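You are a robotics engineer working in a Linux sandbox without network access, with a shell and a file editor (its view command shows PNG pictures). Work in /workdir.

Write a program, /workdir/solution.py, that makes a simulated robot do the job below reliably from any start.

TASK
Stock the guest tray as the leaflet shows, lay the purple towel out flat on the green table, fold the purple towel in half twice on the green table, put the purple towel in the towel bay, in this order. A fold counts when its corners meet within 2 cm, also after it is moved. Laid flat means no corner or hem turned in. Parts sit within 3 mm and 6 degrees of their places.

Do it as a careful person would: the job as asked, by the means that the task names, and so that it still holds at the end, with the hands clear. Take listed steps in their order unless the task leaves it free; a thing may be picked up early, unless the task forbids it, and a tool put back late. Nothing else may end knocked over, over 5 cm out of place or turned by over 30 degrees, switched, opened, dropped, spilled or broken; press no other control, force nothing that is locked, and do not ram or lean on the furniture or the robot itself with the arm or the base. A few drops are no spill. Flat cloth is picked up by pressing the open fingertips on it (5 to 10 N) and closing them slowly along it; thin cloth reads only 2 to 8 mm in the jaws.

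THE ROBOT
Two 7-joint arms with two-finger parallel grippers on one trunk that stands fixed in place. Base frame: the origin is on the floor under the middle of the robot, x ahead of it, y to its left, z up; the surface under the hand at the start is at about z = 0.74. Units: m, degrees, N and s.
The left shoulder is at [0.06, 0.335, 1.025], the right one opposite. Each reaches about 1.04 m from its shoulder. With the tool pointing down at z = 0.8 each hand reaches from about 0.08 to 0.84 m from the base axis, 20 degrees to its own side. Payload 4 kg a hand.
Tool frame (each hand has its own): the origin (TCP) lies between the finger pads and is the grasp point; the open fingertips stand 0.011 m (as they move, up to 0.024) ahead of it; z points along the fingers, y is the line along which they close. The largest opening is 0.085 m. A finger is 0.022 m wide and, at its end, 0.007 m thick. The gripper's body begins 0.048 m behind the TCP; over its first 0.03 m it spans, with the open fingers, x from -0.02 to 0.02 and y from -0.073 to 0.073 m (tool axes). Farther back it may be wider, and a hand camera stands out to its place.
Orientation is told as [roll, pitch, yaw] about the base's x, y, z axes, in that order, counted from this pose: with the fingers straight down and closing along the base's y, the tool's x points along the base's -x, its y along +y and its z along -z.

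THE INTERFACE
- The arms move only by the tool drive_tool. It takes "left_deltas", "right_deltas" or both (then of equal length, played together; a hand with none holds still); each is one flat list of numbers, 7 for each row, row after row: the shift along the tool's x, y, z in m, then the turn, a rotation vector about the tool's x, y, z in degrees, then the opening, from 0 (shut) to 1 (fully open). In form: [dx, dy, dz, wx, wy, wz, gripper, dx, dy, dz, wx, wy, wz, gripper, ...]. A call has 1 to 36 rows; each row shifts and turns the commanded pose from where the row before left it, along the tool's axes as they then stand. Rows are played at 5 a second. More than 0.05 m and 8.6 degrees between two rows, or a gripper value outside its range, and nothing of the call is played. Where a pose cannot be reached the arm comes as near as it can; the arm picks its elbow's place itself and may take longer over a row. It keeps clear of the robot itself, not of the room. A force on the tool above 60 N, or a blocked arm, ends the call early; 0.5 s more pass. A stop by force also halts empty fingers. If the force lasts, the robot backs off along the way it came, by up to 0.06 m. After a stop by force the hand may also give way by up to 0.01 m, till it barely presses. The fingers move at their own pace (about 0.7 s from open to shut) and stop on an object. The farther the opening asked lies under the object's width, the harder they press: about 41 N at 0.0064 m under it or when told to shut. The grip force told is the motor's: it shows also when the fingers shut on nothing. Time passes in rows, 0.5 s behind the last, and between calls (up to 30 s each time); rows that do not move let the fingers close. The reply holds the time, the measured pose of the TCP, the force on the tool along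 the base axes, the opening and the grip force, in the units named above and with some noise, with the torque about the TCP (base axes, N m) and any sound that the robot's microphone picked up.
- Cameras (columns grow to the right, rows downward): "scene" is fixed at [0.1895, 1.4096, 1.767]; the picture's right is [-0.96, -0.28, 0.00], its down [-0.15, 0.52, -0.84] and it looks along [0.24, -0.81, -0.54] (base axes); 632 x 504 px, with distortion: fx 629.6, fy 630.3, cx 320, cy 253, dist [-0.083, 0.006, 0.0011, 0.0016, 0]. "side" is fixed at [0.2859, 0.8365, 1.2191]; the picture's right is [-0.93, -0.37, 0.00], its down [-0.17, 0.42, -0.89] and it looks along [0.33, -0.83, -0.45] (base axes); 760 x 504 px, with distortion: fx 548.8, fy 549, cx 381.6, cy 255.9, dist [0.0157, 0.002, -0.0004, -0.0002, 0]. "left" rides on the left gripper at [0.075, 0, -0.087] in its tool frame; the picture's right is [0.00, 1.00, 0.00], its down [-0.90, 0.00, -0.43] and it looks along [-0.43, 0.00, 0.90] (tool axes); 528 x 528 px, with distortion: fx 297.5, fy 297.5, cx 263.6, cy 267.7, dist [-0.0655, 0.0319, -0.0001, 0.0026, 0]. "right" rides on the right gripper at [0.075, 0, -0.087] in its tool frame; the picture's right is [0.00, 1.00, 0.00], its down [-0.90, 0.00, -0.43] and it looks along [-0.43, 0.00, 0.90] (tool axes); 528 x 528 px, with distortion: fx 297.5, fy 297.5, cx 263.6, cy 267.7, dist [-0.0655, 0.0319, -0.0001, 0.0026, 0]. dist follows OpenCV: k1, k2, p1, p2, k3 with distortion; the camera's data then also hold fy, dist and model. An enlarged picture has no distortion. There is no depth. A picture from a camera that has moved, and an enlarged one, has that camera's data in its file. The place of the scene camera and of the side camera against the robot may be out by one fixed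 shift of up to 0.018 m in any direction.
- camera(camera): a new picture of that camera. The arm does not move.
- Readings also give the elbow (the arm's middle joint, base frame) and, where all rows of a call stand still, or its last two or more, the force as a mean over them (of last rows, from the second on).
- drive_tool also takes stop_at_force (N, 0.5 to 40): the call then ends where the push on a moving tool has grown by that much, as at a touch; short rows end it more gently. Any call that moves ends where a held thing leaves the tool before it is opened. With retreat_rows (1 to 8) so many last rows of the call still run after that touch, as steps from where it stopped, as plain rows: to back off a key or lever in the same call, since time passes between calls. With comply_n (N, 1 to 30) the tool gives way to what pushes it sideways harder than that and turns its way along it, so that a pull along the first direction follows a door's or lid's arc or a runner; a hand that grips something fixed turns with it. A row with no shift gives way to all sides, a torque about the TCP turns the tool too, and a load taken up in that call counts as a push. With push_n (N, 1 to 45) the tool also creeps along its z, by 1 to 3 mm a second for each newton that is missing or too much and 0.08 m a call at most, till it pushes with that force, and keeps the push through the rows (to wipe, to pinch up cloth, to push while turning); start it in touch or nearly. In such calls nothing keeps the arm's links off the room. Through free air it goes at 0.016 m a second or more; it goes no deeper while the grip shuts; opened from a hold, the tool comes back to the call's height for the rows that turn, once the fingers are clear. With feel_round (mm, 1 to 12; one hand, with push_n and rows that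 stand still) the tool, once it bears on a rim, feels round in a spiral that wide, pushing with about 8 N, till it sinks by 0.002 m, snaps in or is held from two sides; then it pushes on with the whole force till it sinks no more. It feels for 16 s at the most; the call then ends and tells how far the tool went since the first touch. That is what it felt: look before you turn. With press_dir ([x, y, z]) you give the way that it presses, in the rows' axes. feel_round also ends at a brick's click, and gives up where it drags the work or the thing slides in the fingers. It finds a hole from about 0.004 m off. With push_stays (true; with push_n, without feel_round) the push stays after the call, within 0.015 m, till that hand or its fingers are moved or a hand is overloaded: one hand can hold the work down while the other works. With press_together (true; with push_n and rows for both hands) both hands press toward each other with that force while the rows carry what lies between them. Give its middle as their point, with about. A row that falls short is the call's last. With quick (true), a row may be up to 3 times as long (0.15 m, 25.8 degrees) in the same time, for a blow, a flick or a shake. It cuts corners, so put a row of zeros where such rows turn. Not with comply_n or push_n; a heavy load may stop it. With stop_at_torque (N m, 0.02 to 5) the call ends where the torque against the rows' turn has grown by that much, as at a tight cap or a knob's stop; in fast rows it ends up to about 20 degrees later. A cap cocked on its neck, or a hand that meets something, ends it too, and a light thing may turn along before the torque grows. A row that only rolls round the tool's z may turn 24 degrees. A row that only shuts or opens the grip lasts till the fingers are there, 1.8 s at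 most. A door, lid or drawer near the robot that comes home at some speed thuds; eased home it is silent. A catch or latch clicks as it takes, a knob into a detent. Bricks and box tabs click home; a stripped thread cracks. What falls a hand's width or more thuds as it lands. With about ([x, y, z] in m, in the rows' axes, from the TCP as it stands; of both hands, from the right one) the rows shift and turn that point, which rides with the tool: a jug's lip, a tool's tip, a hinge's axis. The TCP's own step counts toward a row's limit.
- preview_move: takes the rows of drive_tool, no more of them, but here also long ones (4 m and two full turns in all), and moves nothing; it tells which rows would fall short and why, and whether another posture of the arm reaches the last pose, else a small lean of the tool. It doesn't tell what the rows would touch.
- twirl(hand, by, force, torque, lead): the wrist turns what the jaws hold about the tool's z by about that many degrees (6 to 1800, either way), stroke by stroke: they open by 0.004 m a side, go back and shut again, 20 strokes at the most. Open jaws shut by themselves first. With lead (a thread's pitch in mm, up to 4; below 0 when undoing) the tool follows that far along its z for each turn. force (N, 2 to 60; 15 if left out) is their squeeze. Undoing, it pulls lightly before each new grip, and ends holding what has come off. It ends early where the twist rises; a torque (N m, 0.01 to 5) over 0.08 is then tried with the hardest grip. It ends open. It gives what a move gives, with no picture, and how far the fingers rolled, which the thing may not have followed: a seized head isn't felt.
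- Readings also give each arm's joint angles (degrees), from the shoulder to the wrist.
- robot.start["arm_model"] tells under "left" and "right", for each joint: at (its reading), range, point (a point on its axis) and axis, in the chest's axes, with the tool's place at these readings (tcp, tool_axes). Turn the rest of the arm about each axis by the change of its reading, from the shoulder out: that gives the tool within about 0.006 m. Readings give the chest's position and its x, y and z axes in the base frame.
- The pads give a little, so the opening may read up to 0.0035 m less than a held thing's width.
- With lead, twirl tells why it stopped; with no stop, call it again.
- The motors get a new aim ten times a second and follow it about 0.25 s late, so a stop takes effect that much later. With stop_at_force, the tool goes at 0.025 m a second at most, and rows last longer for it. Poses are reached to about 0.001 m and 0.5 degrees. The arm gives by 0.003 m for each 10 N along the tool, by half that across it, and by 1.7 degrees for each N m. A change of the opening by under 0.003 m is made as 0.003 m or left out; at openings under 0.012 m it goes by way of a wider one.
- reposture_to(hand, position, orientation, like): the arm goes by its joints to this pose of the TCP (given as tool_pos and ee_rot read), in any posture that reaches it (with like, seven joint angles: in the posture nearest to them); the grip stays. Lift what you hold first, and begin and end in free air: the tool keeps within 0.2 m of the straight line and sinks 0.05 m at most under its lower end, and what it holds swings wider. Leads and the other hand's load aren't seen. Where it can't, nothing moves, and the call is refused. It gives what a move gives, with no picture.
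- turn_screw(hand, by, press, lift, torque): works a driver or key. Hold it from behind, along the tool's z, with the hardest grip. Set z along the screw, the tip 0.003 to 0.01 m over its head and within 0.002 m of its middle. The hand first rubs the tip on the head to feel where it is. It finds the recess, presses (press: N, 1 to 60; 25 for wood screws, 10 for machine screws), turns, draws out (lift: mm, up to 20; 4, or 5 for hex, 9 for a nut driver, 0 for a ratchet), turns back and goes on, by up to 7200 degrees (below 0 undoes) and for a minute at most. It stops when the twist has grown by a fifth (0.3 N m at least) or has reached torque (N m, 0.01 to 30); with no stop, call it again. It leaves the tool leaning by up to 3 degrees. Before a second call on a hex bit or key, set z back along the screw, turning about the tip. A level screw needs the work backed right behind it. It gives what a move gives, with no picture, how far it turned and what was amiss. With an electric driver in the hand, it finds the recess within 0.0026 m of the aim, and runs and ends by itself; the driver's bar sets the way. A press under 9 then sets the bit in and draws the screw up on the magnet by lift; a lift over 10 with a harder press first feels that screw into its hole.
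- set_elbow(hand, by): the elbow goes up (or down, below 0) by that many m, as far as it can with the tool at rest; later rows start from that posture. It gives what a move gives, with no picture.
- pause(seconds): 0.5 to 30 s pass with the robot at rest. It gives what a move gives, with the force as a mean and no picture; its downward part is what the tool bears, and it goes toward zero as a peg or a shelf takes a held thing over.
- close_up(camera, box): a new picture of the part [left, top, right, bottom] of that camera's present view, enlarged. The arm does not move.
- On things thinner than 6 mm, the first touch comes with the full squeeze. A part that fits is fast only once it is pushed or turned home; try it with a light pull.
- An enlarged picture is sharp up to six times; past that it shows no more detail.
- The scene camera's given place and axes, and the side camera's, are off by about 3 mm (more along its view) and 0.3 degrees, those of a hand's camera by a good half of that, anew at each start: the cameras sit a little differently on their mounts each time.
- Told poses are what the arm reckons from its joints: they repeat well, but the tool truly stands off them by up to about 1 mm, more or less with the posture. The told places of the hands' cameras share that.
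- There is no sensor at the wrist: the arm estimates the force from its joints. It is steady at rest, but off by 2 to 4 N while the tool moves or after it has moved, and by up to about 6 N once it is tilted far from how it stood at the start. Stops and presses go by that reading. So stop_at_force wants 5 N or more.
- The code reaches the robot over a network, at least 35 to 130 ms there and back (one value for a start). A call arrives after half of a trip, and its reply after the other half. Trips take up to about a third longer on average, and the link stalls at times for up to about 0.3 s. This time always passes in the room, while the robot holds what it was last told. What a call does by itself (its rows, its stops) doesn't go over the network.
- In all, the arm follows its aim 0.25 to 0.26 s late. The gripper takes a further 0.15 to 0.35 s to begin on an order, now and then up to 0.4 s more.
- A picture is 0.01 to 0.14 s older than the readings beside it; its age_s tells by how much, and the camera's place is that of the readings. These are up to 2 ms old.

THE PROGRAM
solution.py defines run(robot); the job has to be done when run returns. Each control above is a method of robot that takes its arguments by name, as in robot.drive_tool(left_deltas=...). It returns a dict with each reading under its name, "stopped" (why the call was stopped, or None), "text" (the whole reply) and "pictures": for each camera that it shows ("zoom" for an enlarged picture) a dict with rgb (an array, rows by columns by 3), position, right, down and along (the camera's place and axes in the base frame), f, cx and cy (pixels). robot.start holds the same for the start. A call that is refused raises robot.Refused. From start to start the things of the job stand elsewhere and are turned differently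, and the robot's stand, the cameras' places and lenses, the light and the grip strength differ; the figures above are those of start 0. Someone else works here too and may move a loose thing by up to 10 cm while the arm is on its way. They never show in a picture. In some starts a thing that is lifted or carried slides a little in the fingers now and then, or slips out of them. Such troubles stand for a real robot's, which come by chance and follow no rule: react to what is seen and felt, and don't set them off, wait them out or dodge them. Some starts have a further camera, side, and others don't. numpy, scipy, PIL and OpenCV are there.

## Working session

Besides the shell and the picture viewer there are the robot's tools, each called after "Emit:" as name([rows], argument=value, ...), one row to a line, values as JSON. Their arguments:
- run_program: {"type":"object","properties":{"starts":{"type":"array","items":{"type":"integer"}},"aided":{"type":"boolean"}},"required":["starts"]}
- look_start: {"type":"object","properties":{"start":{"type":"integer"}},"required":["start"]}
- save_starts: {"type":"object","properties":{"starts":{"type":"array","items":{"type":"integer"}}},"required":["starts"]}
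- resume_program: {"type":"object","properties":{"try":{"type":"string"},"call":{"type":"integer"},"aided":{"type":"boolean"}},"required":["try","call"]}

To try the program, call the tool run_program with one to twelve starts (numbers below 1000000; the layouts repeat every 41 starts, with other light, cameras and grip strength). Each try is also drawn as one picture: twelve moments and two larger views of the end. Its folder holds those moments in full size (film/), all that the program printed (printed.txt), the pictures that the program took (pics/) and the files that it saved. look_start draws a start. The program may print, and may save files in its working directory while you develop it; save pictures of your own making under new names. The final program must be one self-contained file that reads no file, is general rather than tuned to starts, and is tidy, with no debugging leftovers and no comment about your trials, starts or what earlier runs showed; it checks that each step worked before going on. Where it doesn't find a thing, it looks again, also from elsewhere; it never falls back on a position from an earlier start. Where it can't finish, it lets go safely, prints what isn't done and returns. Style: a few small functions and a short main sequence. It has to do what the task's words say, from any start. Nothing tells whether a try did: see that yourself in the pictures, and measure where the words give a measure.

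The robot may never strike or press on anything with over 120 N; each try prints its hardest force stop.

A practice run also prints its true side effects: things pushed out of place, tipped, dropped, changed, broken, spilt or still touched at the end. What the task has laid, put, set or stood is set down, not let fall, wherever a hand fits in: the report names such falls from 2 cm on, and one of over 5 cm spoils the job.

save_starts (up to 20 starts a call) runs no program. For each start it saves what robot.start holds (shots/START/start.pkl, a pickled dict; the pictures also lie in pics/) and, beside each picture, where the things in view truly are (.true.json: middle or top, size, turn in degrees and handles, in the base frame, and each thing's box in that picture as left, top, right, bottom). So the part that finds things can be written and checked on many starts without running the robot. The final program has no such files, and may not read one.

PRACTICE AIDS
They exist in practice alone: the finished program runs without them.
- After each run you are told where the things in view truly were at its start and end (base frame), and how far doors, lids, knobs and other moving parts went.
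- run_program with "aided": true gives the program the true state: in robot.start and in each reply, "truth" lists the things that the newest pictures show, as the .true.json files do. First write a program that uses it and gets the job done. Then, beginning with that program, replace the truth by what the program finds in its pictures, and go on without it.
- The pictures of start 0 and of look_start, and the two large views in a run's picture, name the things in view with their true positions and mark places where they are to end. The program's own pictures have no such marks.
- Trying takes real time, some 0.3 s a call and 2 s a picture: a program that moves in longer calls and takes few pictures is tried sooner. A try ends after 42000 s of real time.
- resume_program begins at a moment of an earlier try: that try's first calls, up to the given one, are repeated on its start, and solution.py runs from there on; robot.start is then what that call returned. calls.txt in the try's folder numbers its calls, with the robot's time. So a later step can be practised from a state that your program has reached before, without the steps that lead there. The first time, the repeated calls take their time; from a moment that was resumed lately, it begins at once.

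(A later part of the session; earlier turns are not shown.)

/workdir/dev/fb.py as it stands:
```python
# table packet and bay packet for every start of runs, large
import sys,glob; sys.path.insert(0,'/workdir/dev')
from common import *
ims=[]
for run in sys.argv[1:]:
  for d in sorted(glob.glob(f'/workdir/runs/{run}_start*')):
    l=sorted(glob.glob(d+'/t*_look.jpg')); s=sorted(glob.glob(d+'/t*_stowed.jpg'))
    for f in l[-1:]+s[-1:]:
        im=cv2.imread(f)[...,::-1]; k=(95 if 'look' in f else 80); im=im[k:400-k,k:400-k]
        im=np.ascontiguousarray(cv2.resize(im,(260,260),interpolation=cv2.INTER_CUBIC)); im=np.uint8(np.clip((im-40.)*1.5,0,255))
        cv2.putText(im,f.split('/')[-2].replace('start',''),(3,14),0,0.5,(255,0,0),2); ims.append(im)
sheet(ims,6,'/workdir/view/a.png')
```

```bash
cd /workdir; python3 dev/tx.py 056; for s in 343 339; do grep -h "stow options\|in bay\|outward\|TOWEL\|true \[" runs/056_start$s/log.txt | tail -19 | cut -c1-260; done; python3 dev/fb.py 056
```

```text
056_335 d1 T0 r1  AB,DC  -3, 10  -8, -1 | aim  -5, 12 | ABD   3,  6   0,  2  -3,  0 zB 21 [ 8  8] | bay   2,  7   0,  1  -6,  6 zB 21 [ 8  8] 
056_339 d2 T0 l1  AB,DC   2, 10  -2, -4 | aim  -7,  9 | ABD   4,  5  -7,  1   0, -4 zB 25 [11 11] | bay   8,-25  -1,-27   7,-35 zB 23 [35 35] 
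056_343 d2 T1 r1  AB,DC   2,  4   5,  0 | aim   0, 11 | ABD   4, 19   1,  6   8,  0 zB 22 [19 19] | bay  11, -1  11,-19  11, -5 zB 24 [21 21] 
056_352 d2 T0 l1  AB,DC   1, 10   3, -5 | aim   1,  9 | ABD   2, 13   0,  7   5, -5 zB 23 [18 18] | bay   1,  2  -5, -2   5, -9 zB 22 [12 12] 
056_358 d2 T1 r1  AB,DC  11, 22   2,  4 | aim  -6, 17 | ABD  10, 10  -1, 11   5,  5 zB 24 [11 14] | bay   8,  9   1,  4   2, 11 zB 22 [11 12] 
056_362 d2 T4 l1  AB,DC  -1, 11  -6, -4 | aim  -4,  9 | ABD   3,  6  -4,  1  -2, -3 zB 24 [10 10] | bay   3,  1  -5, -1  -5,  4 zB 23 [ 8  8] 
056_364 d1 T1 r1  AB,DC   4, 14   0,  1 | aim  -6, 14 | ABD   2, 13  -4, 12   2,  1 zB 21 [12 13] | bay   1,  3  -1, -2   1,  6 zB 20 [ 5  7] 
[329 658 1181] TOWEL let go 
[329 658 1181]    true [[397, -260, 746], [400, -247, 762], [401, -241, 743], [393, -241, 749]] 0.27 0.78
[337 668 1194] TOWEL look [[552, -105], [395, -90], [397, -263], [550, -254]] [158 172 152 148] 0.0242
[337 668 1194]    true [[397, -260, 746], [400, -247, 762], [401, -241, 743], [393, -241, 749]] 0.27 0.78
[337 668 1194] stow options [-1.0213, -1.0267, -1.0258, -1.0012, -0.0218, -0.0223, -0.015, 0.0032] [[0, -4], [0, -4], [0, -15], [0, -24], [0, -24]]
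[342 680 1225] TOWEL pinched [('right', 0.012, 'G45.7', [1.2, -2.7, 7.8], array([ 0.4513, -0.2074,  0.7763]), np.float64(0.0604), [-9.2, 40.0, -16.0, 117.0, -24.4, 24.7, 19.1])]
[342 680 1225]    true [[401, -219, 762], [410, -194, 805], [419, -223, 754], [400, -216, 756]] 0.21 0.805
[343 683 1246] TOWEL lifted 
[343 683 1246]    true [[395, -107, 901], [404, -81, 941], [412, -115, 888], [394, -104, 894]] 0.11 0.941
[344 691 1299] TOWEL over 
[344 691 1299]    true [[700, -616, 910], [681, -578, 945], [721, -613, 906], [698, -617, 903]] 0.11 0.946
[345 695 1332] TOWEL in (0.0112, 40.1, [1.4, 0.0, 0.8])
[345 695 1332]    true [[751, -709, 781], [722, -664, 800], [768, -709, 771], [749, -713, 775]] 0.2 0.811
[346 698 1345] TOWEL let go 
[346 698 1345]    true [[773, -747, 757], [762, -733, 769], [782, -741, 748], [770, -744, 752]] 0.27 0.781
[346 698 1345] bay [ 786.  -631.9  745. ] yaw 38.9 tilt 0.0 outward [ 0.63 -0.78  0.  ]
[348 703 1351] TOWEL stowed [[802, -529], [669, -620], [771, -750], [906, -650]] [161 165 167 159] 0.0249
[348 703 1351]    true [[773, -747, 757], [762, -733, 769], [782, -741, 748], [770, -744, 752]] 0.27 0.781
[348 703 1351] in bay [-84, -88, -5] [81, 81, -5]
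[314 676 1160] TOWEL let go 
[314 676 1160]    true [[295, -234, 753], [306, -230, 765], [299, -229, 743], [299, -225, 749]] 0.26 0.78
[322 683 1171] TOWEL look [[461, -85], [297, -75], [297, -234], [454, -241]] [164 158 158 156] 0.0235
[322 683 1171]    true [[295, -234, 753], [306, -230, 765], [299, -229, 743], [299, -225, 749]] 0.26 0.78
[322 683 1171] stow options [-0.991, -0.9901, -0.9919, -0.9963, -0.9883, -0.9909, -0.9877, -0.9858] [[0, 9], [0, 9], [0, 9], [0, -24], [0, -24]]
[327 696 1205] TOWEL pinched [('right', 0.0128, 'G35.1', [-1.0, -0.1, 7.5], array([ 0.3533, -0.1821,  0.7762]), np.float64(0.0608), [-2.8, 34.8, -14.2, 135.0, -58.1, 13.8, 46.7])]
[327 696 1205]    true [[303, -195, 769], [314, -172, 808], [306, -191, 753], [304, -190, 766]] 0.22 0.808
[328 699 1228] TOWEL lifted 
[328 699 1228]    true [[304, -100, 895], [315, -70, 931], [304, -94, 876], [306, -97, 889]] 0.11 0.931
[329 706 1269] TOWEL over 
[329 706 1269]    true [[460, -491, 902], [492, -480, 940], [463, -488, 881], [462, -494, 894]] 0.11 0.94
[330 710 1298] TOWEL in (0.0116, 30.9, [0.7, -1.1, 3.7])
[330 710 1298]    true [[385, -518, 792], [439, -504, 805], [376, -528, 773], [384, -524, 788]] 0.2 0.814
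[331 713 1312] TOWEL let go 
[331 713 1312]    true [[344, -541, 757], [352, -547, 768], [330, -563, 748], [353, -536, 753]] 0.27 0.789
[331 713 1312] bay [ 453.1 -567.   745. ] yaw -51.0 tilt 0.0 outward [-0.78 -0.63  0.  ]
[333 720 1319] TOWEL stowed [[460, -456], [330, -564], [409, -667], [556, -595]] [168 129 163 169] 0.0259
[333 720 1319]    true [[344, -541, 757], [352, -547, 768], [330, -563, 748], [353, -536, 753]] 0.27 0.789
[333 720 1319] in bay [-90, -97, -5] [86, 74, -5]
```

```bash
cd /workdir; cat src/g_parts.py
```

```text
# ---------------------------------------------------------------- stocking the tray

NUDGES = np.array([(0, 0, 0), (0, 0, 0), (1, 0, 0), (0, 1, 0), (-1, 0, 0), (0, -1, 0), (1, -1, 0), (-1, 1, 0), (1, 1, 0), (-1, -1, 0)]) * 0.0007
DEEP = 0.01  # a seat this deep holds its part upright
CORNER_FIRST = [(-3, 4, 12), (-3, -2, 12), (3, -2.5, 12), (3, -5, 11), (2, -8, 6), (0, -11, 0)]  # outward, up (mm), lean


def tidied(part, frame):
    """A fitted pose made exact where the part plainly stands level. A round part keeps its spin, or is given one."""
    rotation = frame[:3, :3]
    if not part.shape.symmetry and 45 < tilt_of(frame) < 160:
        rotation = turn(Z, heading(rotation[:, 2])) @ turn(Y, tilt_of(frame))
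    elif not part.shape.symmetry:
        rotation = turn(swing(part.frame[:3, 2], rotation[:, 2])) @ part.frame[:3, :3]
    if tilt_of(frame) < 3:
        rotation = turn(swing(rotation[:, 2], Z)) @ rotation
    return pose(place(frame, part.shape.middle), rotation) @ pose(-part.shape.middle)


def hollowness(shape, frame, view):
    """Above zero if the view shows a rim where the shape has one, below if it shows a closed face there."""
    points, normals, on_rim = outline(shape, frame, view)
    seen = on_rim & view.sees(points)
    return nearest_edges(view, view.project(points[seen]), normals[seen], seen[seen], 2)[1].mean() - 0.23 if seen.any() else 0


def either_way_up(scene, part, view):
    """The fit of the part near where it was, end for end if that matches better."""
    shape, fits = part.shape.bare(), []
    ends = (0,) if part.shape in (BOX, SOAP) else (0, 180)
    for guess, end in zip(rocked(shape, part.frame, np.outer(ends, part.frame[:3, 1])), ends):
        yawed = rocked(shape, guess, np.outer((0, -12, 12, -24, 24) if tilt_of(part.frame) > 45 else (0,), Z))
        score, frame = match(shape, yawed, [view], 0.012, LOOSE, [other.middle for other in scene.others(part)])
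        fits.append((score + hollowness(shape, frame, view) - 0.03 * bool(end), score, frame))
    note('close', part.name, [np.round(f[:2], 2).tolist() for f in fits], show(max(fits, key=by_score)[2]))  #dev
    return max(fits, key=by_score)[1:]


def floor_under(scene, part, point):
    """The height of what the part stands on there: its seat, the board or the table."""
    seat = scene.seat(part)[:3, 3]
    if part.depth > DEEP and np.linalg.norm(flat(point - seat)) < 0.012:
        return seat[2]
    return TABLE + (BOARD.size[2] if scene.board.covers(point) else 0)


def close_look(scene, hand, part, tool, opening):
    """Hover at a pose and fit the part from there. One that rests level on a floor is fitted as just that."""
    park(scene, hand.other)
    travel(scene, hand, tool, min(opening, JAWS)).arrive()
    view, shape = scene.look(hand), part.shape.bare()
    score, frame = either_way_up(scene, part, view)
    middle = place(frame, shape.middle)
    floor = floor_under(scene, part, middle)
    rolls = (0, 90) if shape.symmetry and lies(frame) else (0,)
    levels = [resting(shape, levelled(frame[:3, :3] @ turn(Z, roll)), middle, floor) for roll in rolls]
    level_score, level = match(shape, levels, [view], 0.008, (5, 5, 0.1, 0.1, 0.1, 10))
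    note('  level', round(level_score, 2), show(level), truly(scene, part, level))  #dev
    if level_score > score - 0.06:
        score, frame = level_score, level
    keep(view, part.name + '_close', [(part.shape, frame)])  #dev
    if score < (SURE if shape.label else 0.5):
        raise part.missed(f'the {part.name} is no longer where it was')
    part.frame = tidied(part, frame)
    return view


def find_label(scene, hand, part):
    """Look at a standing bottle from one side after another; tells whether its label has been seen."""
    misfit = np.zeros(360)
    for _ in range(4):
        planner = Planner(scene, part)
        tools = [part.frame @ grip for grip, width in grips(part, 0)
                 if np.isfinite(planner.cost(hand, part.frame @ grip, width, PICK_ROOM))]
        if not tools:
            break
        tool = min(tools, key=lambda tool: abs(angle_between(tool[:3, 0], -part.frame[:3, 1]) - 35))
        view = close_look(scene, hand, part, backed(tool), part.shape.size[0] + PICK_ROOM)
        if tilt_of(part.frame) > 1:
            break
        misfit += label_fit(part.shape, pose(part.frame[:3, 3]), view)[0]
        part.frame = pose(part.frame[:3, 3], turn(Z, misfit.argmin()))
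        note('label', show(part.frame), truly(scene, part, part.frame))  #dev
        if label_aspect(part.frame, view) < 80:
            return True
    return False


def squeeze(hand, part, width):
    """Close on a part no harder than it takes: a toothbrush box would be crushed by jaws that shut."""
    hand.grip(width - (0.0045 if part.shape is BOX else 0.0028))
    if hand.reading('grip_force') < 9:
        hand.grip(hand.opening - 0.0032)
    if abs(hand.reading('width') - width) > 0.004 or not hand.holds():
        raise Trouble(f'the fingers missed the {part.name}')


def pick(scene, part, plan, replan):
    """Hover over the part, look again, take hold of it and queue the lift."""
    hand = plan.hand
    for _ in range(3):
        hover = backed(part.frame @ plan.grip)
        expected = part.frame
        close_look(scene, hand, part, hover, plan.width + PICK_ROOM)
        if angle_between(expected[:3, 2], part.frame[:3, 2]) > 45:
            raise Trouble(f'the {part.name} lies the other way round')
        if np.isinf(Planner(scene, part).cost(hand, part.frame @ plan.grip, plan.width, PICK_ROOM)):
            plan = replan()
        if plan is None or plan.hand is not hand:
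            raise Trouble(f'the {part.name} lies otherwise than it seemed')
        error = inverse(hover) @ backed(part.frame @ plan.grip)
        if np.linalg.norm(error[:3, 3]) < 0.03 and np.linalg.norm(rotvec(error[:3, :3])) < 25:
            break
    grasp = part.frame @ plan.grip
    hand.go(backed(grasp, BACK_OFF - 0.015), min(plan.width + PICK_ROOM, JAWS), 0.015).play()
    if hand.go(grasp, stride=0.005).play(stop_at_force=10):
        raise Trouble(f'the fingers met something over the {part.name}')
    squeeze(hand.go(grasp), part, plan.width)
    note('grip', part.name, plan.width, hand.reading('width'), hand.reading('grip_force'), rel(hand.measured(), grasp, grasp[:3, :3]), hand.reading('joint angles'))  #dev
    error = inverse(hand.aim) @ grasp  # the jaws make up for the rest of the arm's error
    hand.load, hand.held = part, pose(error[:3, 3] * (1, 0, 1), turn(Y, rotvec(error[:3, :3])[1])) @ inverse(plan.grip)
    part.seated, part.fell_at, part.missed_at = False, None, ()
    DEV['fresh'] = True  #dev
    hand.shift(0.024 * (part.frame[:3, 2] if tilt_of(part.frame) < 20 else Z), stride=0.012)
    return plan


def look_in_hand(hand, view, doubt=0.08):
    """Find how the held part sits in the jaws: as before, unless it has slid beyond doubt. Tells whether it was found."""
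    tool, shape = hand.aim, hand.load.shape.bare()
    axes, expected = tool[:3, :3], tool @ hand.held
    score, frame = match(shape, [expected], [view], 0.002, (2, 0.6, 0.05, 0.4, 0.4, 0.3), axes=axes)
    slid = [moved(tool @ pose(rotation=turn(Y, angle)) @ hand.held, -Z * drop)
            for angle in range(-15, 16, 3) for drop in np.arange(0, 0.013, 0.002)]
    slid_score, slid_frame = match(shape, slid, [view], 0.003, (2, 0.6, 2, 0.5, 3, 0.5), axes=axes)
    note('in hand', hand.load.name, round(score, 2), rel(frame, expected, axes), '| slid', round(slid_score, 2), rel(slid_frame, expected, axes))  #dev
    note('   exp', truly(None, hand.load, expected), 'fit', truly(None, hand.load, frame)[9:27], 'slid', truly(None, hand.load, slid_frame)[9:27])  #dev
    if slid_score > score + doubt * (1 + angle_between(slid_frame[:3, 2], frame[:3, 2]) / 10):
        note('SLID')  #dev
        score, frame = slid_score, slid_frame
    if score > 0.35:
        spin = shape.label and label_spin(shape, frame, [view]) or 0
        hand.held = inverse(tool) @ frame @ pose(rotation=turn(Z, spin))
    hand.load.frame = tool @ hand.held
    return score > 0.35


def lower(hand, goal, force=7, beyond=0.008):
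    """Go down until the held part bears on something; tells how far above the goal it ended."""
    hand.go(moved(goal, -beyond * Z), stride=0.002).play(stop_at_force=force)
    return ((hand.aim - goal) @ hand.held)[2, 3]


def release(hand):
    """Open the jaws a little and queue the way back."""
    hand.load.frame = hand.aim @ hand.held
    hand.load = None
    hand.grip(hand.reading('width') + PUT_ROOM)
    hand.go(backed(hand.aim), stride=0.022)


def set_down(scene, hand, goal):
    """Carry the held part to a pose on the table and leave it there."""
    part = hand.load
    travel(scene, hand, moved(goal @ inverse(hand.held), 0.022 * Z)).arrive()
    view = scene.look(hand)
    keep(view, part.name + '_relay', [(part.shape, hand.aim @ hand.held)])  #dev
    look_in_hand(hand, view)
    tool = goal @ inverse(hand.held)
    hand.go(moved(tool, 0.008 * Z), stride=0.007).play()
    above = lower(hand, tool, beyond=tool[2, 3] - TABLE)
    note('set down', round(above * 1000, 1), hand.reading('force'))  #dev
    if above > 0.01:
        raise Trouble(f'something is in the way of the {part.name}')
    release(hand)
    part.frame = settled(part.shape, goal)


def put_aside(scene, hand):
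    """Set the held part down on a free spot of the table, upright if the grip allows it."""
    part, grip = hand.load, inverse(hand.held)
    planner = Planner(scene, part)
    for tip, spot in itertools.product([np.eye(3), levelled((hand.aim @ hand.held)[:3, :3])], relay_spots(scene, part)):
        goals = [resting(part.shape, turn(Z, yaw) @ tip, spot, TABLE) for yaw in range(0, 360, 15)]
        costs = [planner.cost(hand, goal @ grip, hand.reading('width'), PUT_ROOM) + abs(hand.unwound(goal @ grip) - hand.yaw) / 400
                 for goal in goals]
        if np.isfinite(min(costs)):
            return set_down(scene, hand.shift(0.025 * Z, stride=0.012), goals[np.argmin(costs)])


def sight_tray(scene, view, spot):
    """Fit the tray anew, so that a spot on its top (mm) is just where this view shows it."""
    rest = view.without(part for part in scene.parts if part.seated or part is scene.arms.right.load)
    score, frame = match(TRAY, [scene.tray.frame], [rest], 0.01, (5, 5, 0.5, 0.1, 0.1, 2))
    note('tray', round(score, 2), show(frame), 'moved', mm(10 * (frame - scene.tray.frame)[:2, 3]))  #dev
    if score < 0.36 + 20 * distance(frame[:3, 3], scene.tray.frame[:3, 3]):
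        raise Trouble('the tray is no longer where it was')
    spot = np.array([*spot, TRAY_TOP]) / 1000
    seen = view.on_level(view.project(place(frame, spot)), TABLE + spot[2])
    scene.tray.frame = pose(seen, turn(Z, heading(frame[:3, 0]))) @ pose(-spot)


def sight_seat(scene, hand, doubt=0.08):
    """Fit the held part and the tray in one picture, so that they share the camera's errors."""
    view = scene.look(hand)
    twins = [part for part in scene.parts if part.seated and part.shape is hand.load.shape]
    found = look_in_hand(hand, view.without(twins), doubt)
    keep(view, hand.load.name + '_seat', [(hand.load.shape, hand.load.frame), (TRAY, scene.tray.frame)])  #dev
    if not found:
        raise Trouble(f'the {hand.load.name} has shifted in the fingers')
    sight_tray(scene, view, hand.load.seat[:2])


def corner_first(scene, hand, home, attempt):
    """Lean a box over its slot, and queue the rest: a corner dips in, slides into the slot's corner, and the box is righted.

    The depth of the dip is felt for. Tells how much higher than expected it was found.
    """
    part, planner = hand.load, Planner(scene, hand.load)
    ways = []
    for side in (X + Y, X - Y, Y - X, -X - Y):
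        corner, mouth = side * part.shape.size / 2, home @ hand.held @ pose(Z * part.depth)
        boxes = [mouth @ pose(corner + (side * out + Z * up) / 1000, turn(np.cross(Z, side), lean)) @ pose(-corner)
                 for out, up, lean in CORNER_FIRST]
        way = [box @ inverse(hand.held) for box in boxes]
        ways.append((planner.cost(hand, way[2], hand.reading('width'), 0), way))
    ways = [way for cost, way in sorted(ways, key=by_score) if np.isfinite(cost)]
    note('   corners', len(ways))  #dev
    if not ways:
        hand.go(moved(home, Z * (part.depth + 0.003)), stride=0.012).play()
        return 0
    first, *rest = ways[attempt % len(ways)]
    hand.go(first, stride=0.012).play()
    error = lower(hand, rest[0], 5) + 0.001
    note('   felt', round(error * 1000, 1), hand.reading('force'))  #dev
    for tool in rest:
        hand.go(moved(tool, Z * error), stride=0.01)
    return error


def seat(scene, hand, spin):
    """Lower the held part into its seat in small steps; where it catches on the rim, look and try again."""
    part = hand.load

    def over(height, nudge=(0, 0, 0)):
        foot = moved(scene.seat(part) @ spin, Z * (part.depth + height) + flat(hand.aim[:3, :3] @ nudge))
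        return foot @ inverse(hand.held)

    planned = over(-part.depth)
    travel(scene, hand, over(0.018)).arrive()
    sight_seat(scene, hand)
    for attempt, nudge in enumerate(NUDGES[:5] if part.shape is BOX else NUDGES):
        home = over(-part.depth)
        turned = np.linalg.norm(rotvec((inverse(planned) @ home)[:3, :3])) > 4
        if turned and np.isinf(Planner(scene, part).cost(hand, home, hand.reading('width'), PUT_ROOM)):
            raise Trouble(f'the {part.name} has turned in the fingers')
        hand.go(over(0.008), stride=0.006).play()
        sight_seat(scene, hand, 0.03 if attempt and part.shape is BOX else 0.08)
        home = over(-part.depth, nudge)
        if part.shape is BOX and VAR.get('boxerr'): e = VAR['boxerr'][part.seat[0] > 50]; home = moved(home, Z * e); note('INJECT height', e)  #dev
        if part.shape is BOX:
            home = moved(home, Z * corner_first(scene, hand, home, attempt))
        else:
            for height in (0.005, 0.003):
                hand.go(over(height, nudge)).play()
            hand.go(over(0.0015, nudge))
        if fault(part): lower(hand.go(over(0.0015, np.array([0.003, 0, 0]) * DEV['rng'].choice((1, -1)))), over(-part.depth), 9); return release(hand)  #dev
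        above = lower(hand, home)
        note('lowered', part.name, round(above * 1000, 1), rel(hand.aim @ hand.held, home @ hand.held, hand.aim[:3, :3]), hand.reading('force'), hand.reading('joint angles'))  #dev
        if 0.0015 < above < 0.7 * part.depth:
            above = lower(hand, home, 11)
            note('  again', round(above * 1000, 1))  #dev
        if above < -0.0065:
            raise Trouble(f'there is nothing under the {part.name}')
        if above < 0.45 * part.depth:
            return release(hand)
        if above > 0.7 * part.depth and part.shape is not BOX:
            hand.held = inverse(hand.aim) @ moved(hand.aim @ hand.held, Z * (part.depth - above))
        hand.shift(Z * max(0.004, part.depth - above), stride=0.004)
    raise Trouble(f'the {part.name} would not go into its seat')


def check_seated(scene, hand, part):
    """Look from two places whether the part is in its seat, and not perched on the rim or cocked."""
    views, sideways = [scene.look(hand)], hand.aim[:3, 1]
    toward_shoulder = np.sign(sideways @ (hand.shoulder - hand.aim[:3, 3]))
    with suppress(Trouble):
        travel(scene, hand, within_reach(hand, moved(hand.aim, 0.07 * toward_shoulder * sideways + 0.04 * Z))).play()
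    views.append(scene.look(hand))
    home = pose(scene.seat(part)[:3, 3], levelled(part.frame[:3, :3]))
    deep = part.depth > DEEP
    shape, cocked = part.shape.bare(above=part.depth * deep), 1 if deep else 4
    score, frame = match(shape, [home], views, 0.003, (2, 2, 0.5, 0.5, 0.5, 3))
    perched = [moved(home, Z * part.depth * share) for share in ((0, 1) if deep else (0, 0.5, 1))]
    rival = match(shape, perched, views, 0.005, (3, 3, 2, cocked, cocked, 3))
    note('check seated/free', round(score, 2), round(rival[0], 2))  #dev
    if rival[0] > score + 0.06:
        score, frame = rival
    off = place(frame, shape.middle) - place(home, shape.middle)
    note('check', part.name, round(score, 2), mm(off * 10), round(tilt_of(frame), 1), truly(scene, part, frame))  #dev
    for k, view in enumerate(views): keep(view, part.name + '_check%d' % k, [(part.shape, home)])  #dev
    part.seated = (score > LIKELY and tilt_of(frame) < 4.5 and np.linalg.norm(flat(off)) < 0.004 and off[2] < 0.4 * part.depth
                   and not (shape.label and label_belies(shape, pose(frame[:3, 3], scene.seat(part)[:3, :3]), views)))
    part.frame = home if part.seated else frame
    if not part.seated:
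        raise Trouble(f'the {part.name} does not sit in its place')


def relay_plan(scene, part):
    planner = Planner(scene, part)
    return planner.to_relay() or (planner.to_turn_over() if tilt_of(part.frame) > 45 else None)


def relay(scene, part):
    """Stand a part where the right hand can take it on from, or lay it so that it can be stood up, or clear a neighbour away."""
    near = [other for other in scene.others(part) if not other.seated and distance(other.middle, part.middle) < 0.12]
    for each in [part] + sorted(near, key=lambda other: distance(other.middle, part.middle)):
        if plan := relay_plan(scene, each):
            note('relay', each.name, plan.hand.name, round(plan.cost, 2), show(plan.goal), 'grip', show(plan.grip))  #dev
            plan = pick(scene, each, plan, lambda: relay_plan(scene, each))
            return set_down(scene, plan.hand, plan.goal)
    raise part.missed(f'neither hand can get at the {part.name}')


def seating_plan(scene, part):
    """How the right hand can take the part to its seat from where it stands, if it can."""
    part.frame = tidied(part, part.frame)
    if tilt_of(part.frame) > 1 or part.shape.label and not find_label(scene, scene.arms.right, part):
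        return None
    return Planner(scene, part).to_seat(part.frame)


def stock(scene, part):
    """Bring one part to its seat: by way of a relay spot, unless the right hand can take it as it stands."""
    for thing in (scene.tray, part):
        if thing.lost:
            raise Trouble(f'the {thing.name} is not to be seen')
    for _ in range(5):
        if plan := seating_plan(scene, part):
            break
        relay(scene, part)
    else:
        raise Trouble(f'the {part.name} could not be stood up')
    note('seat', part.name, round(plan.cost, 2), 'grip', show(plan.grip))  #dev
    plan = pick(scene, part, plan, lambda: Planner(scene, part).to_seat(part.frame))
    seat(scene, plan.hand, pose(rotation=scene.seat(part)[:3, :3].T @ plan.goal[:3, :3]))
    plan.hand.play()
    check_seated(scene, plan.hand, part)
```

View /workdir/view/a.png

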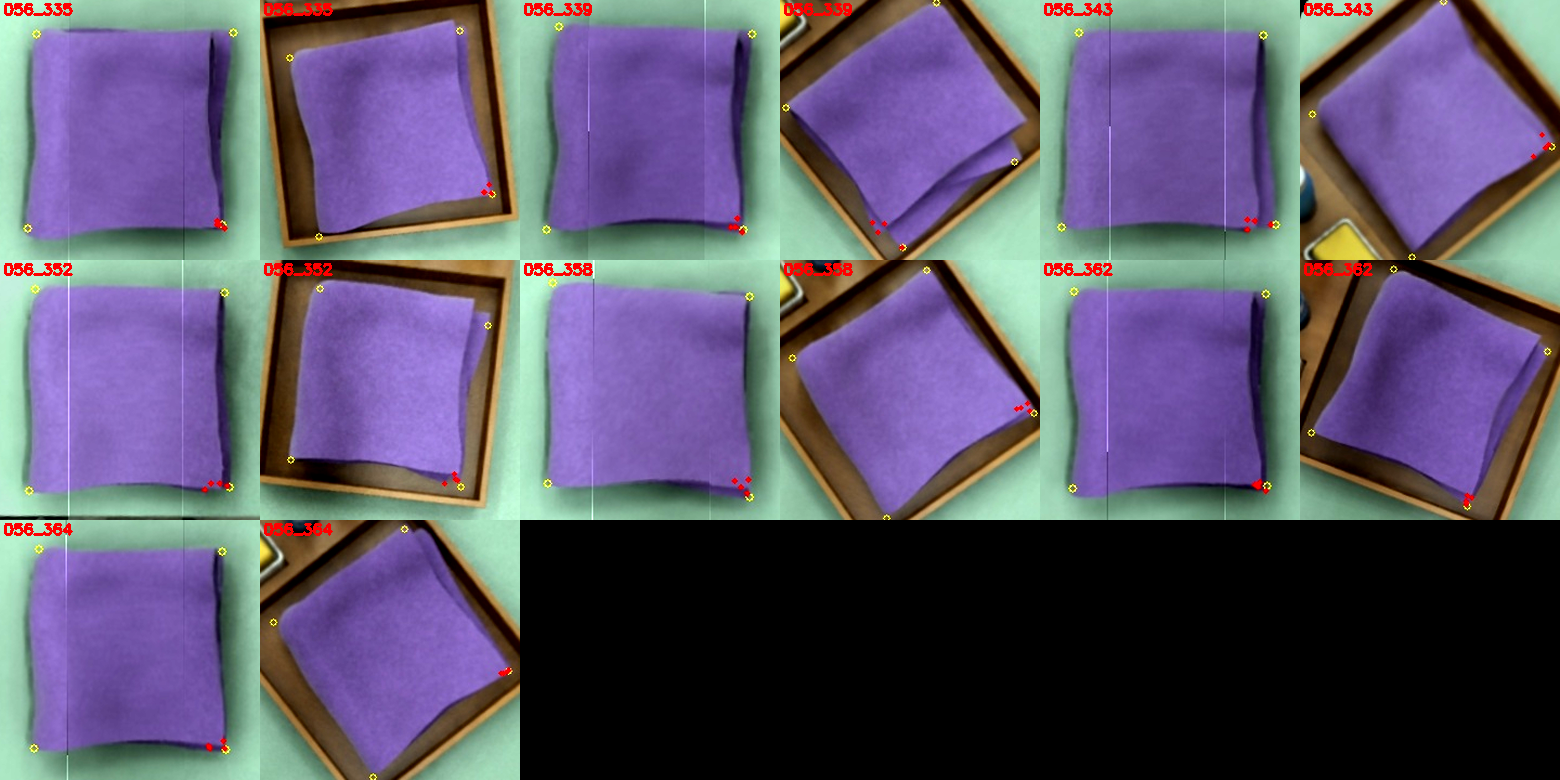

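```bash
cd /workdir; grep -n "dish\|soap\|Trouble\|check seated\|again" runs/056_start358/log.txt | cut -c1-230; echo; grep -h "lowered dish\|lowered soap dish\|lowered white\|check dish\|check soap dish" runs/056_start*/log.txt | cut -c1-200; ls runs/056_start358 | head -80 | tr '\n' ' '
```

```text
7:[14 15 42] update soap dish 0.81 [415.7 264.  746.9] yaw 71.0 tilt 2.0
8:[14 15 43] update soap 0.83 [520.3 247.7 747.8] yaw 86.1 tilt 5.5
29:[44 84 153] check seated/free 0.83 0.83
49:[73 143 240] check seated/free 0.71 0.72
71:[102 210 344] check seated/free 0.87 0.86
93:[133 274 451] check seated/free 0.82 0.83
95:[133 274 451] relay soap dish left 0.7 [412. -60. 740.] yaw 30.0 tilt 0.0 grip [ 0.   0.  28.5] yaw 180.0 tilt 180.0
96:[136 283 462] close soap dish [[1.17, 0.89], [0.91, 0.94]] [416.7 264.1 745.7] yaw 70.9 tilt 0.5
98:[139 288 468] grip soap dish 0.05 0.05 17.9 [ 0.5 -0.3 -0.2] r[ 0.  -0.  -0.1] [37.3, 38.5, 37.7, 123.1, -44.6, 32.9, 142.4]
99:[141 293 477] in hand soap dish 0.82 [-0.3  0.1  0. ] r[0.  0.2 0.1] | slid 0.82 [-0.7 -0.1  0.6] r[ 0.  -0.2  0.1]
102:[144 298 484] seat soap dish 3.52 grip [ 0.   0.  23.1] yaw -90.0 tilt 180.0
103:[147 308 496] close soap dish [[1.22, 0.91], [0.88, 0.91]] [411.7 -61.7 739.1] yaw 30.2 tilt 0.5
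105:[150 313 502] grip soap dish 0.074 0.074 17.9 [-0.4 -0.6  0.2] r[ 0.3 -0.3 -0.4] [32.7, 41.6, -6.4, 107.3, 7.8, 31.2, -103.6]
106:[152 320 514] in hand soap dish 0.8 [ 0.9  0.  -0. ] r[-0.3  0.1  0.2] | slid 0.82 [0.2 0.1 0.9] r[-0.3 -1.6  0.3]
109:[154 321 517] in hand soap dish 0.84 [-0.2 -0.  -0. ] r[-0.1  0.  -0. ] | slid 0.88 [-1.8  0.3  1.9] r[-0.  -4.   0.2]
112:[157 325 524] lowered soap dish 3.3 [-0.6  0.4 -3.3] r[ 0.  -0.4 -0. ] [0.7, 1.1, -1.4] [-1.4, 54.6, 14.2, 69.6, -14.2, 56.7, -127.5]
113:[158 327 528]   again 0.9
114:[163 331 535] check seated/free 0.83 0.87
115:[163 331 535] check soap dish 0.83 [-7, -13, 2] 0.1 TRUE err [-3.3 -1.7 -1.8] yaw -55.0 tilt 7 z 0.772
116:[163 331 536] relay soap left 0.49 [412. -60. 740.] yaw 165.0 tilt 0.0 grip [ 0.   0.  37.4] yaw 180.0 tilt 180.0
119:[168 344 551] close soap [[0.97, 0.97]] [522.3 247.9 745.5] yaw 86.2 tilt 1.1
121:[169 346 552] TRUTH moved yellow soap bar [0.586, 0.255, 0.759] -92.0 0
122:[170 348 555] TRUTH moved yellow soap bar [0.62, 0.26, 0.759] -92.0 0
123:[172 351 558] Trouble: Trouble('the fingers missed the soap')
126:[186 368 601] update soap 0.62 [614.6 260.4 751.5] yaw 88.4 tilt 10.7
129:[186 368 602] relay soap left 0.34 [412. -64. 740.] yaw 90.0 tilt 0.0 grip [ 0.   0.  33.1] yaw -90.0 tilt 180.0
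130:[189 394 627] close soap [[0.97, 0.97]] [618.6 260.5 745.8] yaw 87.9 tilt 0.7
132:[192 400 633] grip soap 0.062 0.0621 18.1 [0.  0.6 0.3] r[ 0.4 -0.1 -0.1] [26.5, 54.4, 36.4, 80.9, -35.0, 56.3, 19.9]
133:[194 405 643] in hand soap 0.95 [ 0.5 -0.1  0. ] r[-0.   0.3 -0. ] | slid 0.96 [-1.  -0.   1.6] r[ 0.  -2.6  0.1]
136:[197 410 650] seat soap 2.86 grip [ 0.   0.  33.1] yaw -90.0 tilt 180.0
137:[200 420 661] close soap [[0.97, 0.97]] [410.1 -65.5 737.4] yaw 89.6 tilt 4.7
139:[203 425 667] grip soap 0.062 0.0621 17.9 [ 0.2 -0.3 -0.6] r[0.1 0.2 0.3] [36.4, 39.8, -0.6, 107.6, 0.9, 32.4, -38.3]
140:[205 432 681] in hand soap 0.92 [0.9 0.2 0. ] r[-0.   0.2 -0. ] | slid 0.95 [-0.   0.1  1.4] r[ 0.1 -0.6 -0.2]
143:[207 433 684] in hand soap 0.93 [ 0.2 -0.2  0. ] r[ 0.   0.2 -0. ] | slid 0.95 [-1.2 -0.3  1.5] r[ 0.1 -2.8 -0.1]
146:[210 438 692] lowered soap 5.0 [ 0.8 -0.6 -5. ] r[ 0.1  0.2 -0.3] [0.0, 0.9, -0.2] [7.6, 56.5, 34.1, 68.5, -31.4, 63.8, -117.1]
147:[211 440 696]   again 4.3
148:[216 443 702] check seated/free 0.95 0.95
149:[216 443 702] check soap 0.95 [4, -7, 3] 0.1 TRUE err [-0.2 -0.2 -2.7] yaw 125.0 tilt 7 z 0.779
174:[248 506 792] check seated/free 0.91 0.91
200:[280 571 879] check seated/free 0.83 0.84

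[160 342 524] lowered soap dish 4.4 [-1.8  0.4 -4. ] r[-0.3 -0.4 -0.2] [-0.2, -1.4, 0.1] [2.1, 53.1, 27.0, 79.0, -39.6, 43.2, -132.8]
[165 348 536] lowered soap dish -1.3 [0.4 0.  1.2] r[-0.2  0.3  0.1] [0.6, -0.4, 1.5] [1.9, 53.6, 26.8, 79.3, -40.1, 42.6, -132.5]
[170 351 543] check soap dish 0.85 [1, 5, -13] 0.3 TRUE err [-1.3  0.6 -0.3] yaw 97.0 tilt 0 z 0.769
[156 333 523] lowered soap dish -0.9 [-0.1  0.1  0.9] r[ 0.  -0.1 -0. ] [-1.9, 0.5, 0.7] [4.3, 43.6, 27.1, 100.7, -27.7, 42.6, -104.0]
[161 338 530] check soap dish 0.89 [3, 4, -11] 0.1 TRUE err [-0.5 -0.3 -0.1] yaw 129.0 tilt 0 z 0.769
[154 311 501] lowered soap dish 7.2 [ 0.6 -0.4 -7.2] r[ 0.1  0.2 -0. ] [0.3, -0.6, 0.7] [-14.9, 60.4, 16.8, 55.7, -16.5, 67.2, -20.6]
[159 317 514] lowered soap dish -0.9 [1.  0.6 0.9] r[ 0. -0.  0.] [0.4, 0.0, 1.0] [-14.9, 60.6, 16.8, 56.4, -16.4, 66.0, -20.5]
[164 321 520] check soap dish 0.91 [-8, 1, -13] 0.4 TRUE err [-0.3 -0.  -0.3] yaw 39.0 tilt 0 z 0.769
[156 326 507] lowered soap dish 4.4 [-0.6 -0.7 -4.4] r[ 0.6 -0.4 -0. ] [-1.4, -1.0, -0.4] [-1.4, 68.5, -23.2, 40.2, 22.8, 74.5, 159.8]
[161 332 519] lowered soap dish -0.5 [-0.5 -0.3  0.5] r[-0.1  0.   0. ] [-2.1, -0.3, 0.8] [-1.9, 68.9, -23.5, 40.5, 22.6, 73.7, 160.1]
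[166 336 526] check soap dish 0.84 [8, -8, -13] 0.3 TRUE err [-0.3  0.4 -0.3] yaw -96.0 tilt 0 z 0.769
[157 325 524] lowered soap dish 3.3 [-0.6  0.4 -3.3] r[ 0.  -0.4 -0. ] [0.7, 1.1, -1.4] [-1.4, 54.6, 14.2, 69.6, -14.2, 56.7, -127.5]
[163 331 535] check soap dish 0.83 [-7, -13, 2] 0.1 TRUE err [-3.3 -1.7 -1.8] yaw -55.0 tilt 7 z 0.772
[156 320 526] lowered soap dish -1.1 [ 0.5 -0.7  1.1] r[ 0.1 -0.1 -0.3] [-0.6, 0.2, -0.9] [6.5, 59.2, 26.8, 63.2, -24.9, 63.2, -90.7]
[161 323 533] check soap dish 0.92 [3, -5, -7] 0.0 TRUE err [ 0.6 -0.3  0.3] yaw -21.0 tilt 0 z 0.769
[155 333 528] lowered soap dish 4.3 [-0.1 -1.4 -4.3] r[ 0.4 -0.5 -0.2] [0.7, -1.2, 2.2] [-5.6, 60.3, 22.0, 57.8, -20.9, 64.7, -115.5]
[160 339 540] lowered soap dish -0.5 [-0.5 -0.1  0.5] r[-0.4 -0.2  0. ] [1.6, 0.0, 0.9] [-5.9, 61.1, 21.9, 57.1, -21.2, 65.4, -115.8]
[165 343 547] check soap dish 0.88 [8, 6, -11] 0.3 TRUE err [-0.9  0.4 -0.1] yaw -52.0 tilt 0 z 0.769
calls.txt film film.png log.txt pics printed.txt s014.pkl s186.pkl solution.py t283_look.jpg t291_look.jpg t300_look.jpg t312_look.jpg t328_look.jpg t339_stowed.jpg v016_cup_close.pkl v022_cup_relay.pkl v028_cup_close.pkl v034_cup_seat.pkl v036_cup_seat.pkl v044_cup_check0.pkl v044_cup_check1.pkl v047_lid_close.pkl v052_lid_relay.pkl v058_lid_close.pkl v063_lid_seat.pkl v065_lid_seat.pkl v073_lid_check0.pkl v073_lid_check1.pkl v076_toothbrushbox_close.pkl v081_toothbrushbox_relay.pkl v087_toothbrushbox_close.pkl v092_toothbrushbox_seat.pkl v094_toothbrushbox_seat.pkl v102_toothbrushbox_check0.pkl v102_toothbrushbox_check1.pkl v106_toothbrushbox_close.pkl v111_toothbrushbox_relay.pkl v117_toothbrushbox_close.pkl v123_toothbrushbox_seat.pkl v125_toothbrushbox_seat.pkl v133_toothbrushbox_check0.pkl v133_toothbrushbox_check1.pkl v136_soapdish_close.pkl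 v141_soapdish_relay.pkl v147_soapdish_close.pkl v152_soapdish_seat.pkl v154_soapdish_seat.pkl v163_soapdish_check0.pkl v163_soapdish_check1.pkl v168_soap_close.pkl v189_soap_close.pkl v194_soap_relay.pkl v200_soap_close.pkl v205_soap_seat.pkl v207_soap_seat.pkl v216_soap_check0.pkl v216_soap_check1.pkl v220_shampoo_close.pkl v225_shampoo_relay.pkl v231_shampoo_close.pkl v233_shampoo_close.pkl v238_shampoo_seat.pkl v240_shampoo_seat.pkl v248_shampoo_check0.pkl v248_shampoo_check1.pkl v252_bodywash_close.pkl v257_bodywash_relay.pkl v263_bodywash_close.pkl v265_bodywash_close.pkl v270_bodywash_seat.pkl v272_bodywash_seat.pkl v280_bodywash_check0.pkl v280_bodywash_check1.pkl w283.pkl w291.pkl w300.pkl w312.pkl w328.pkl w339.pkl 
```

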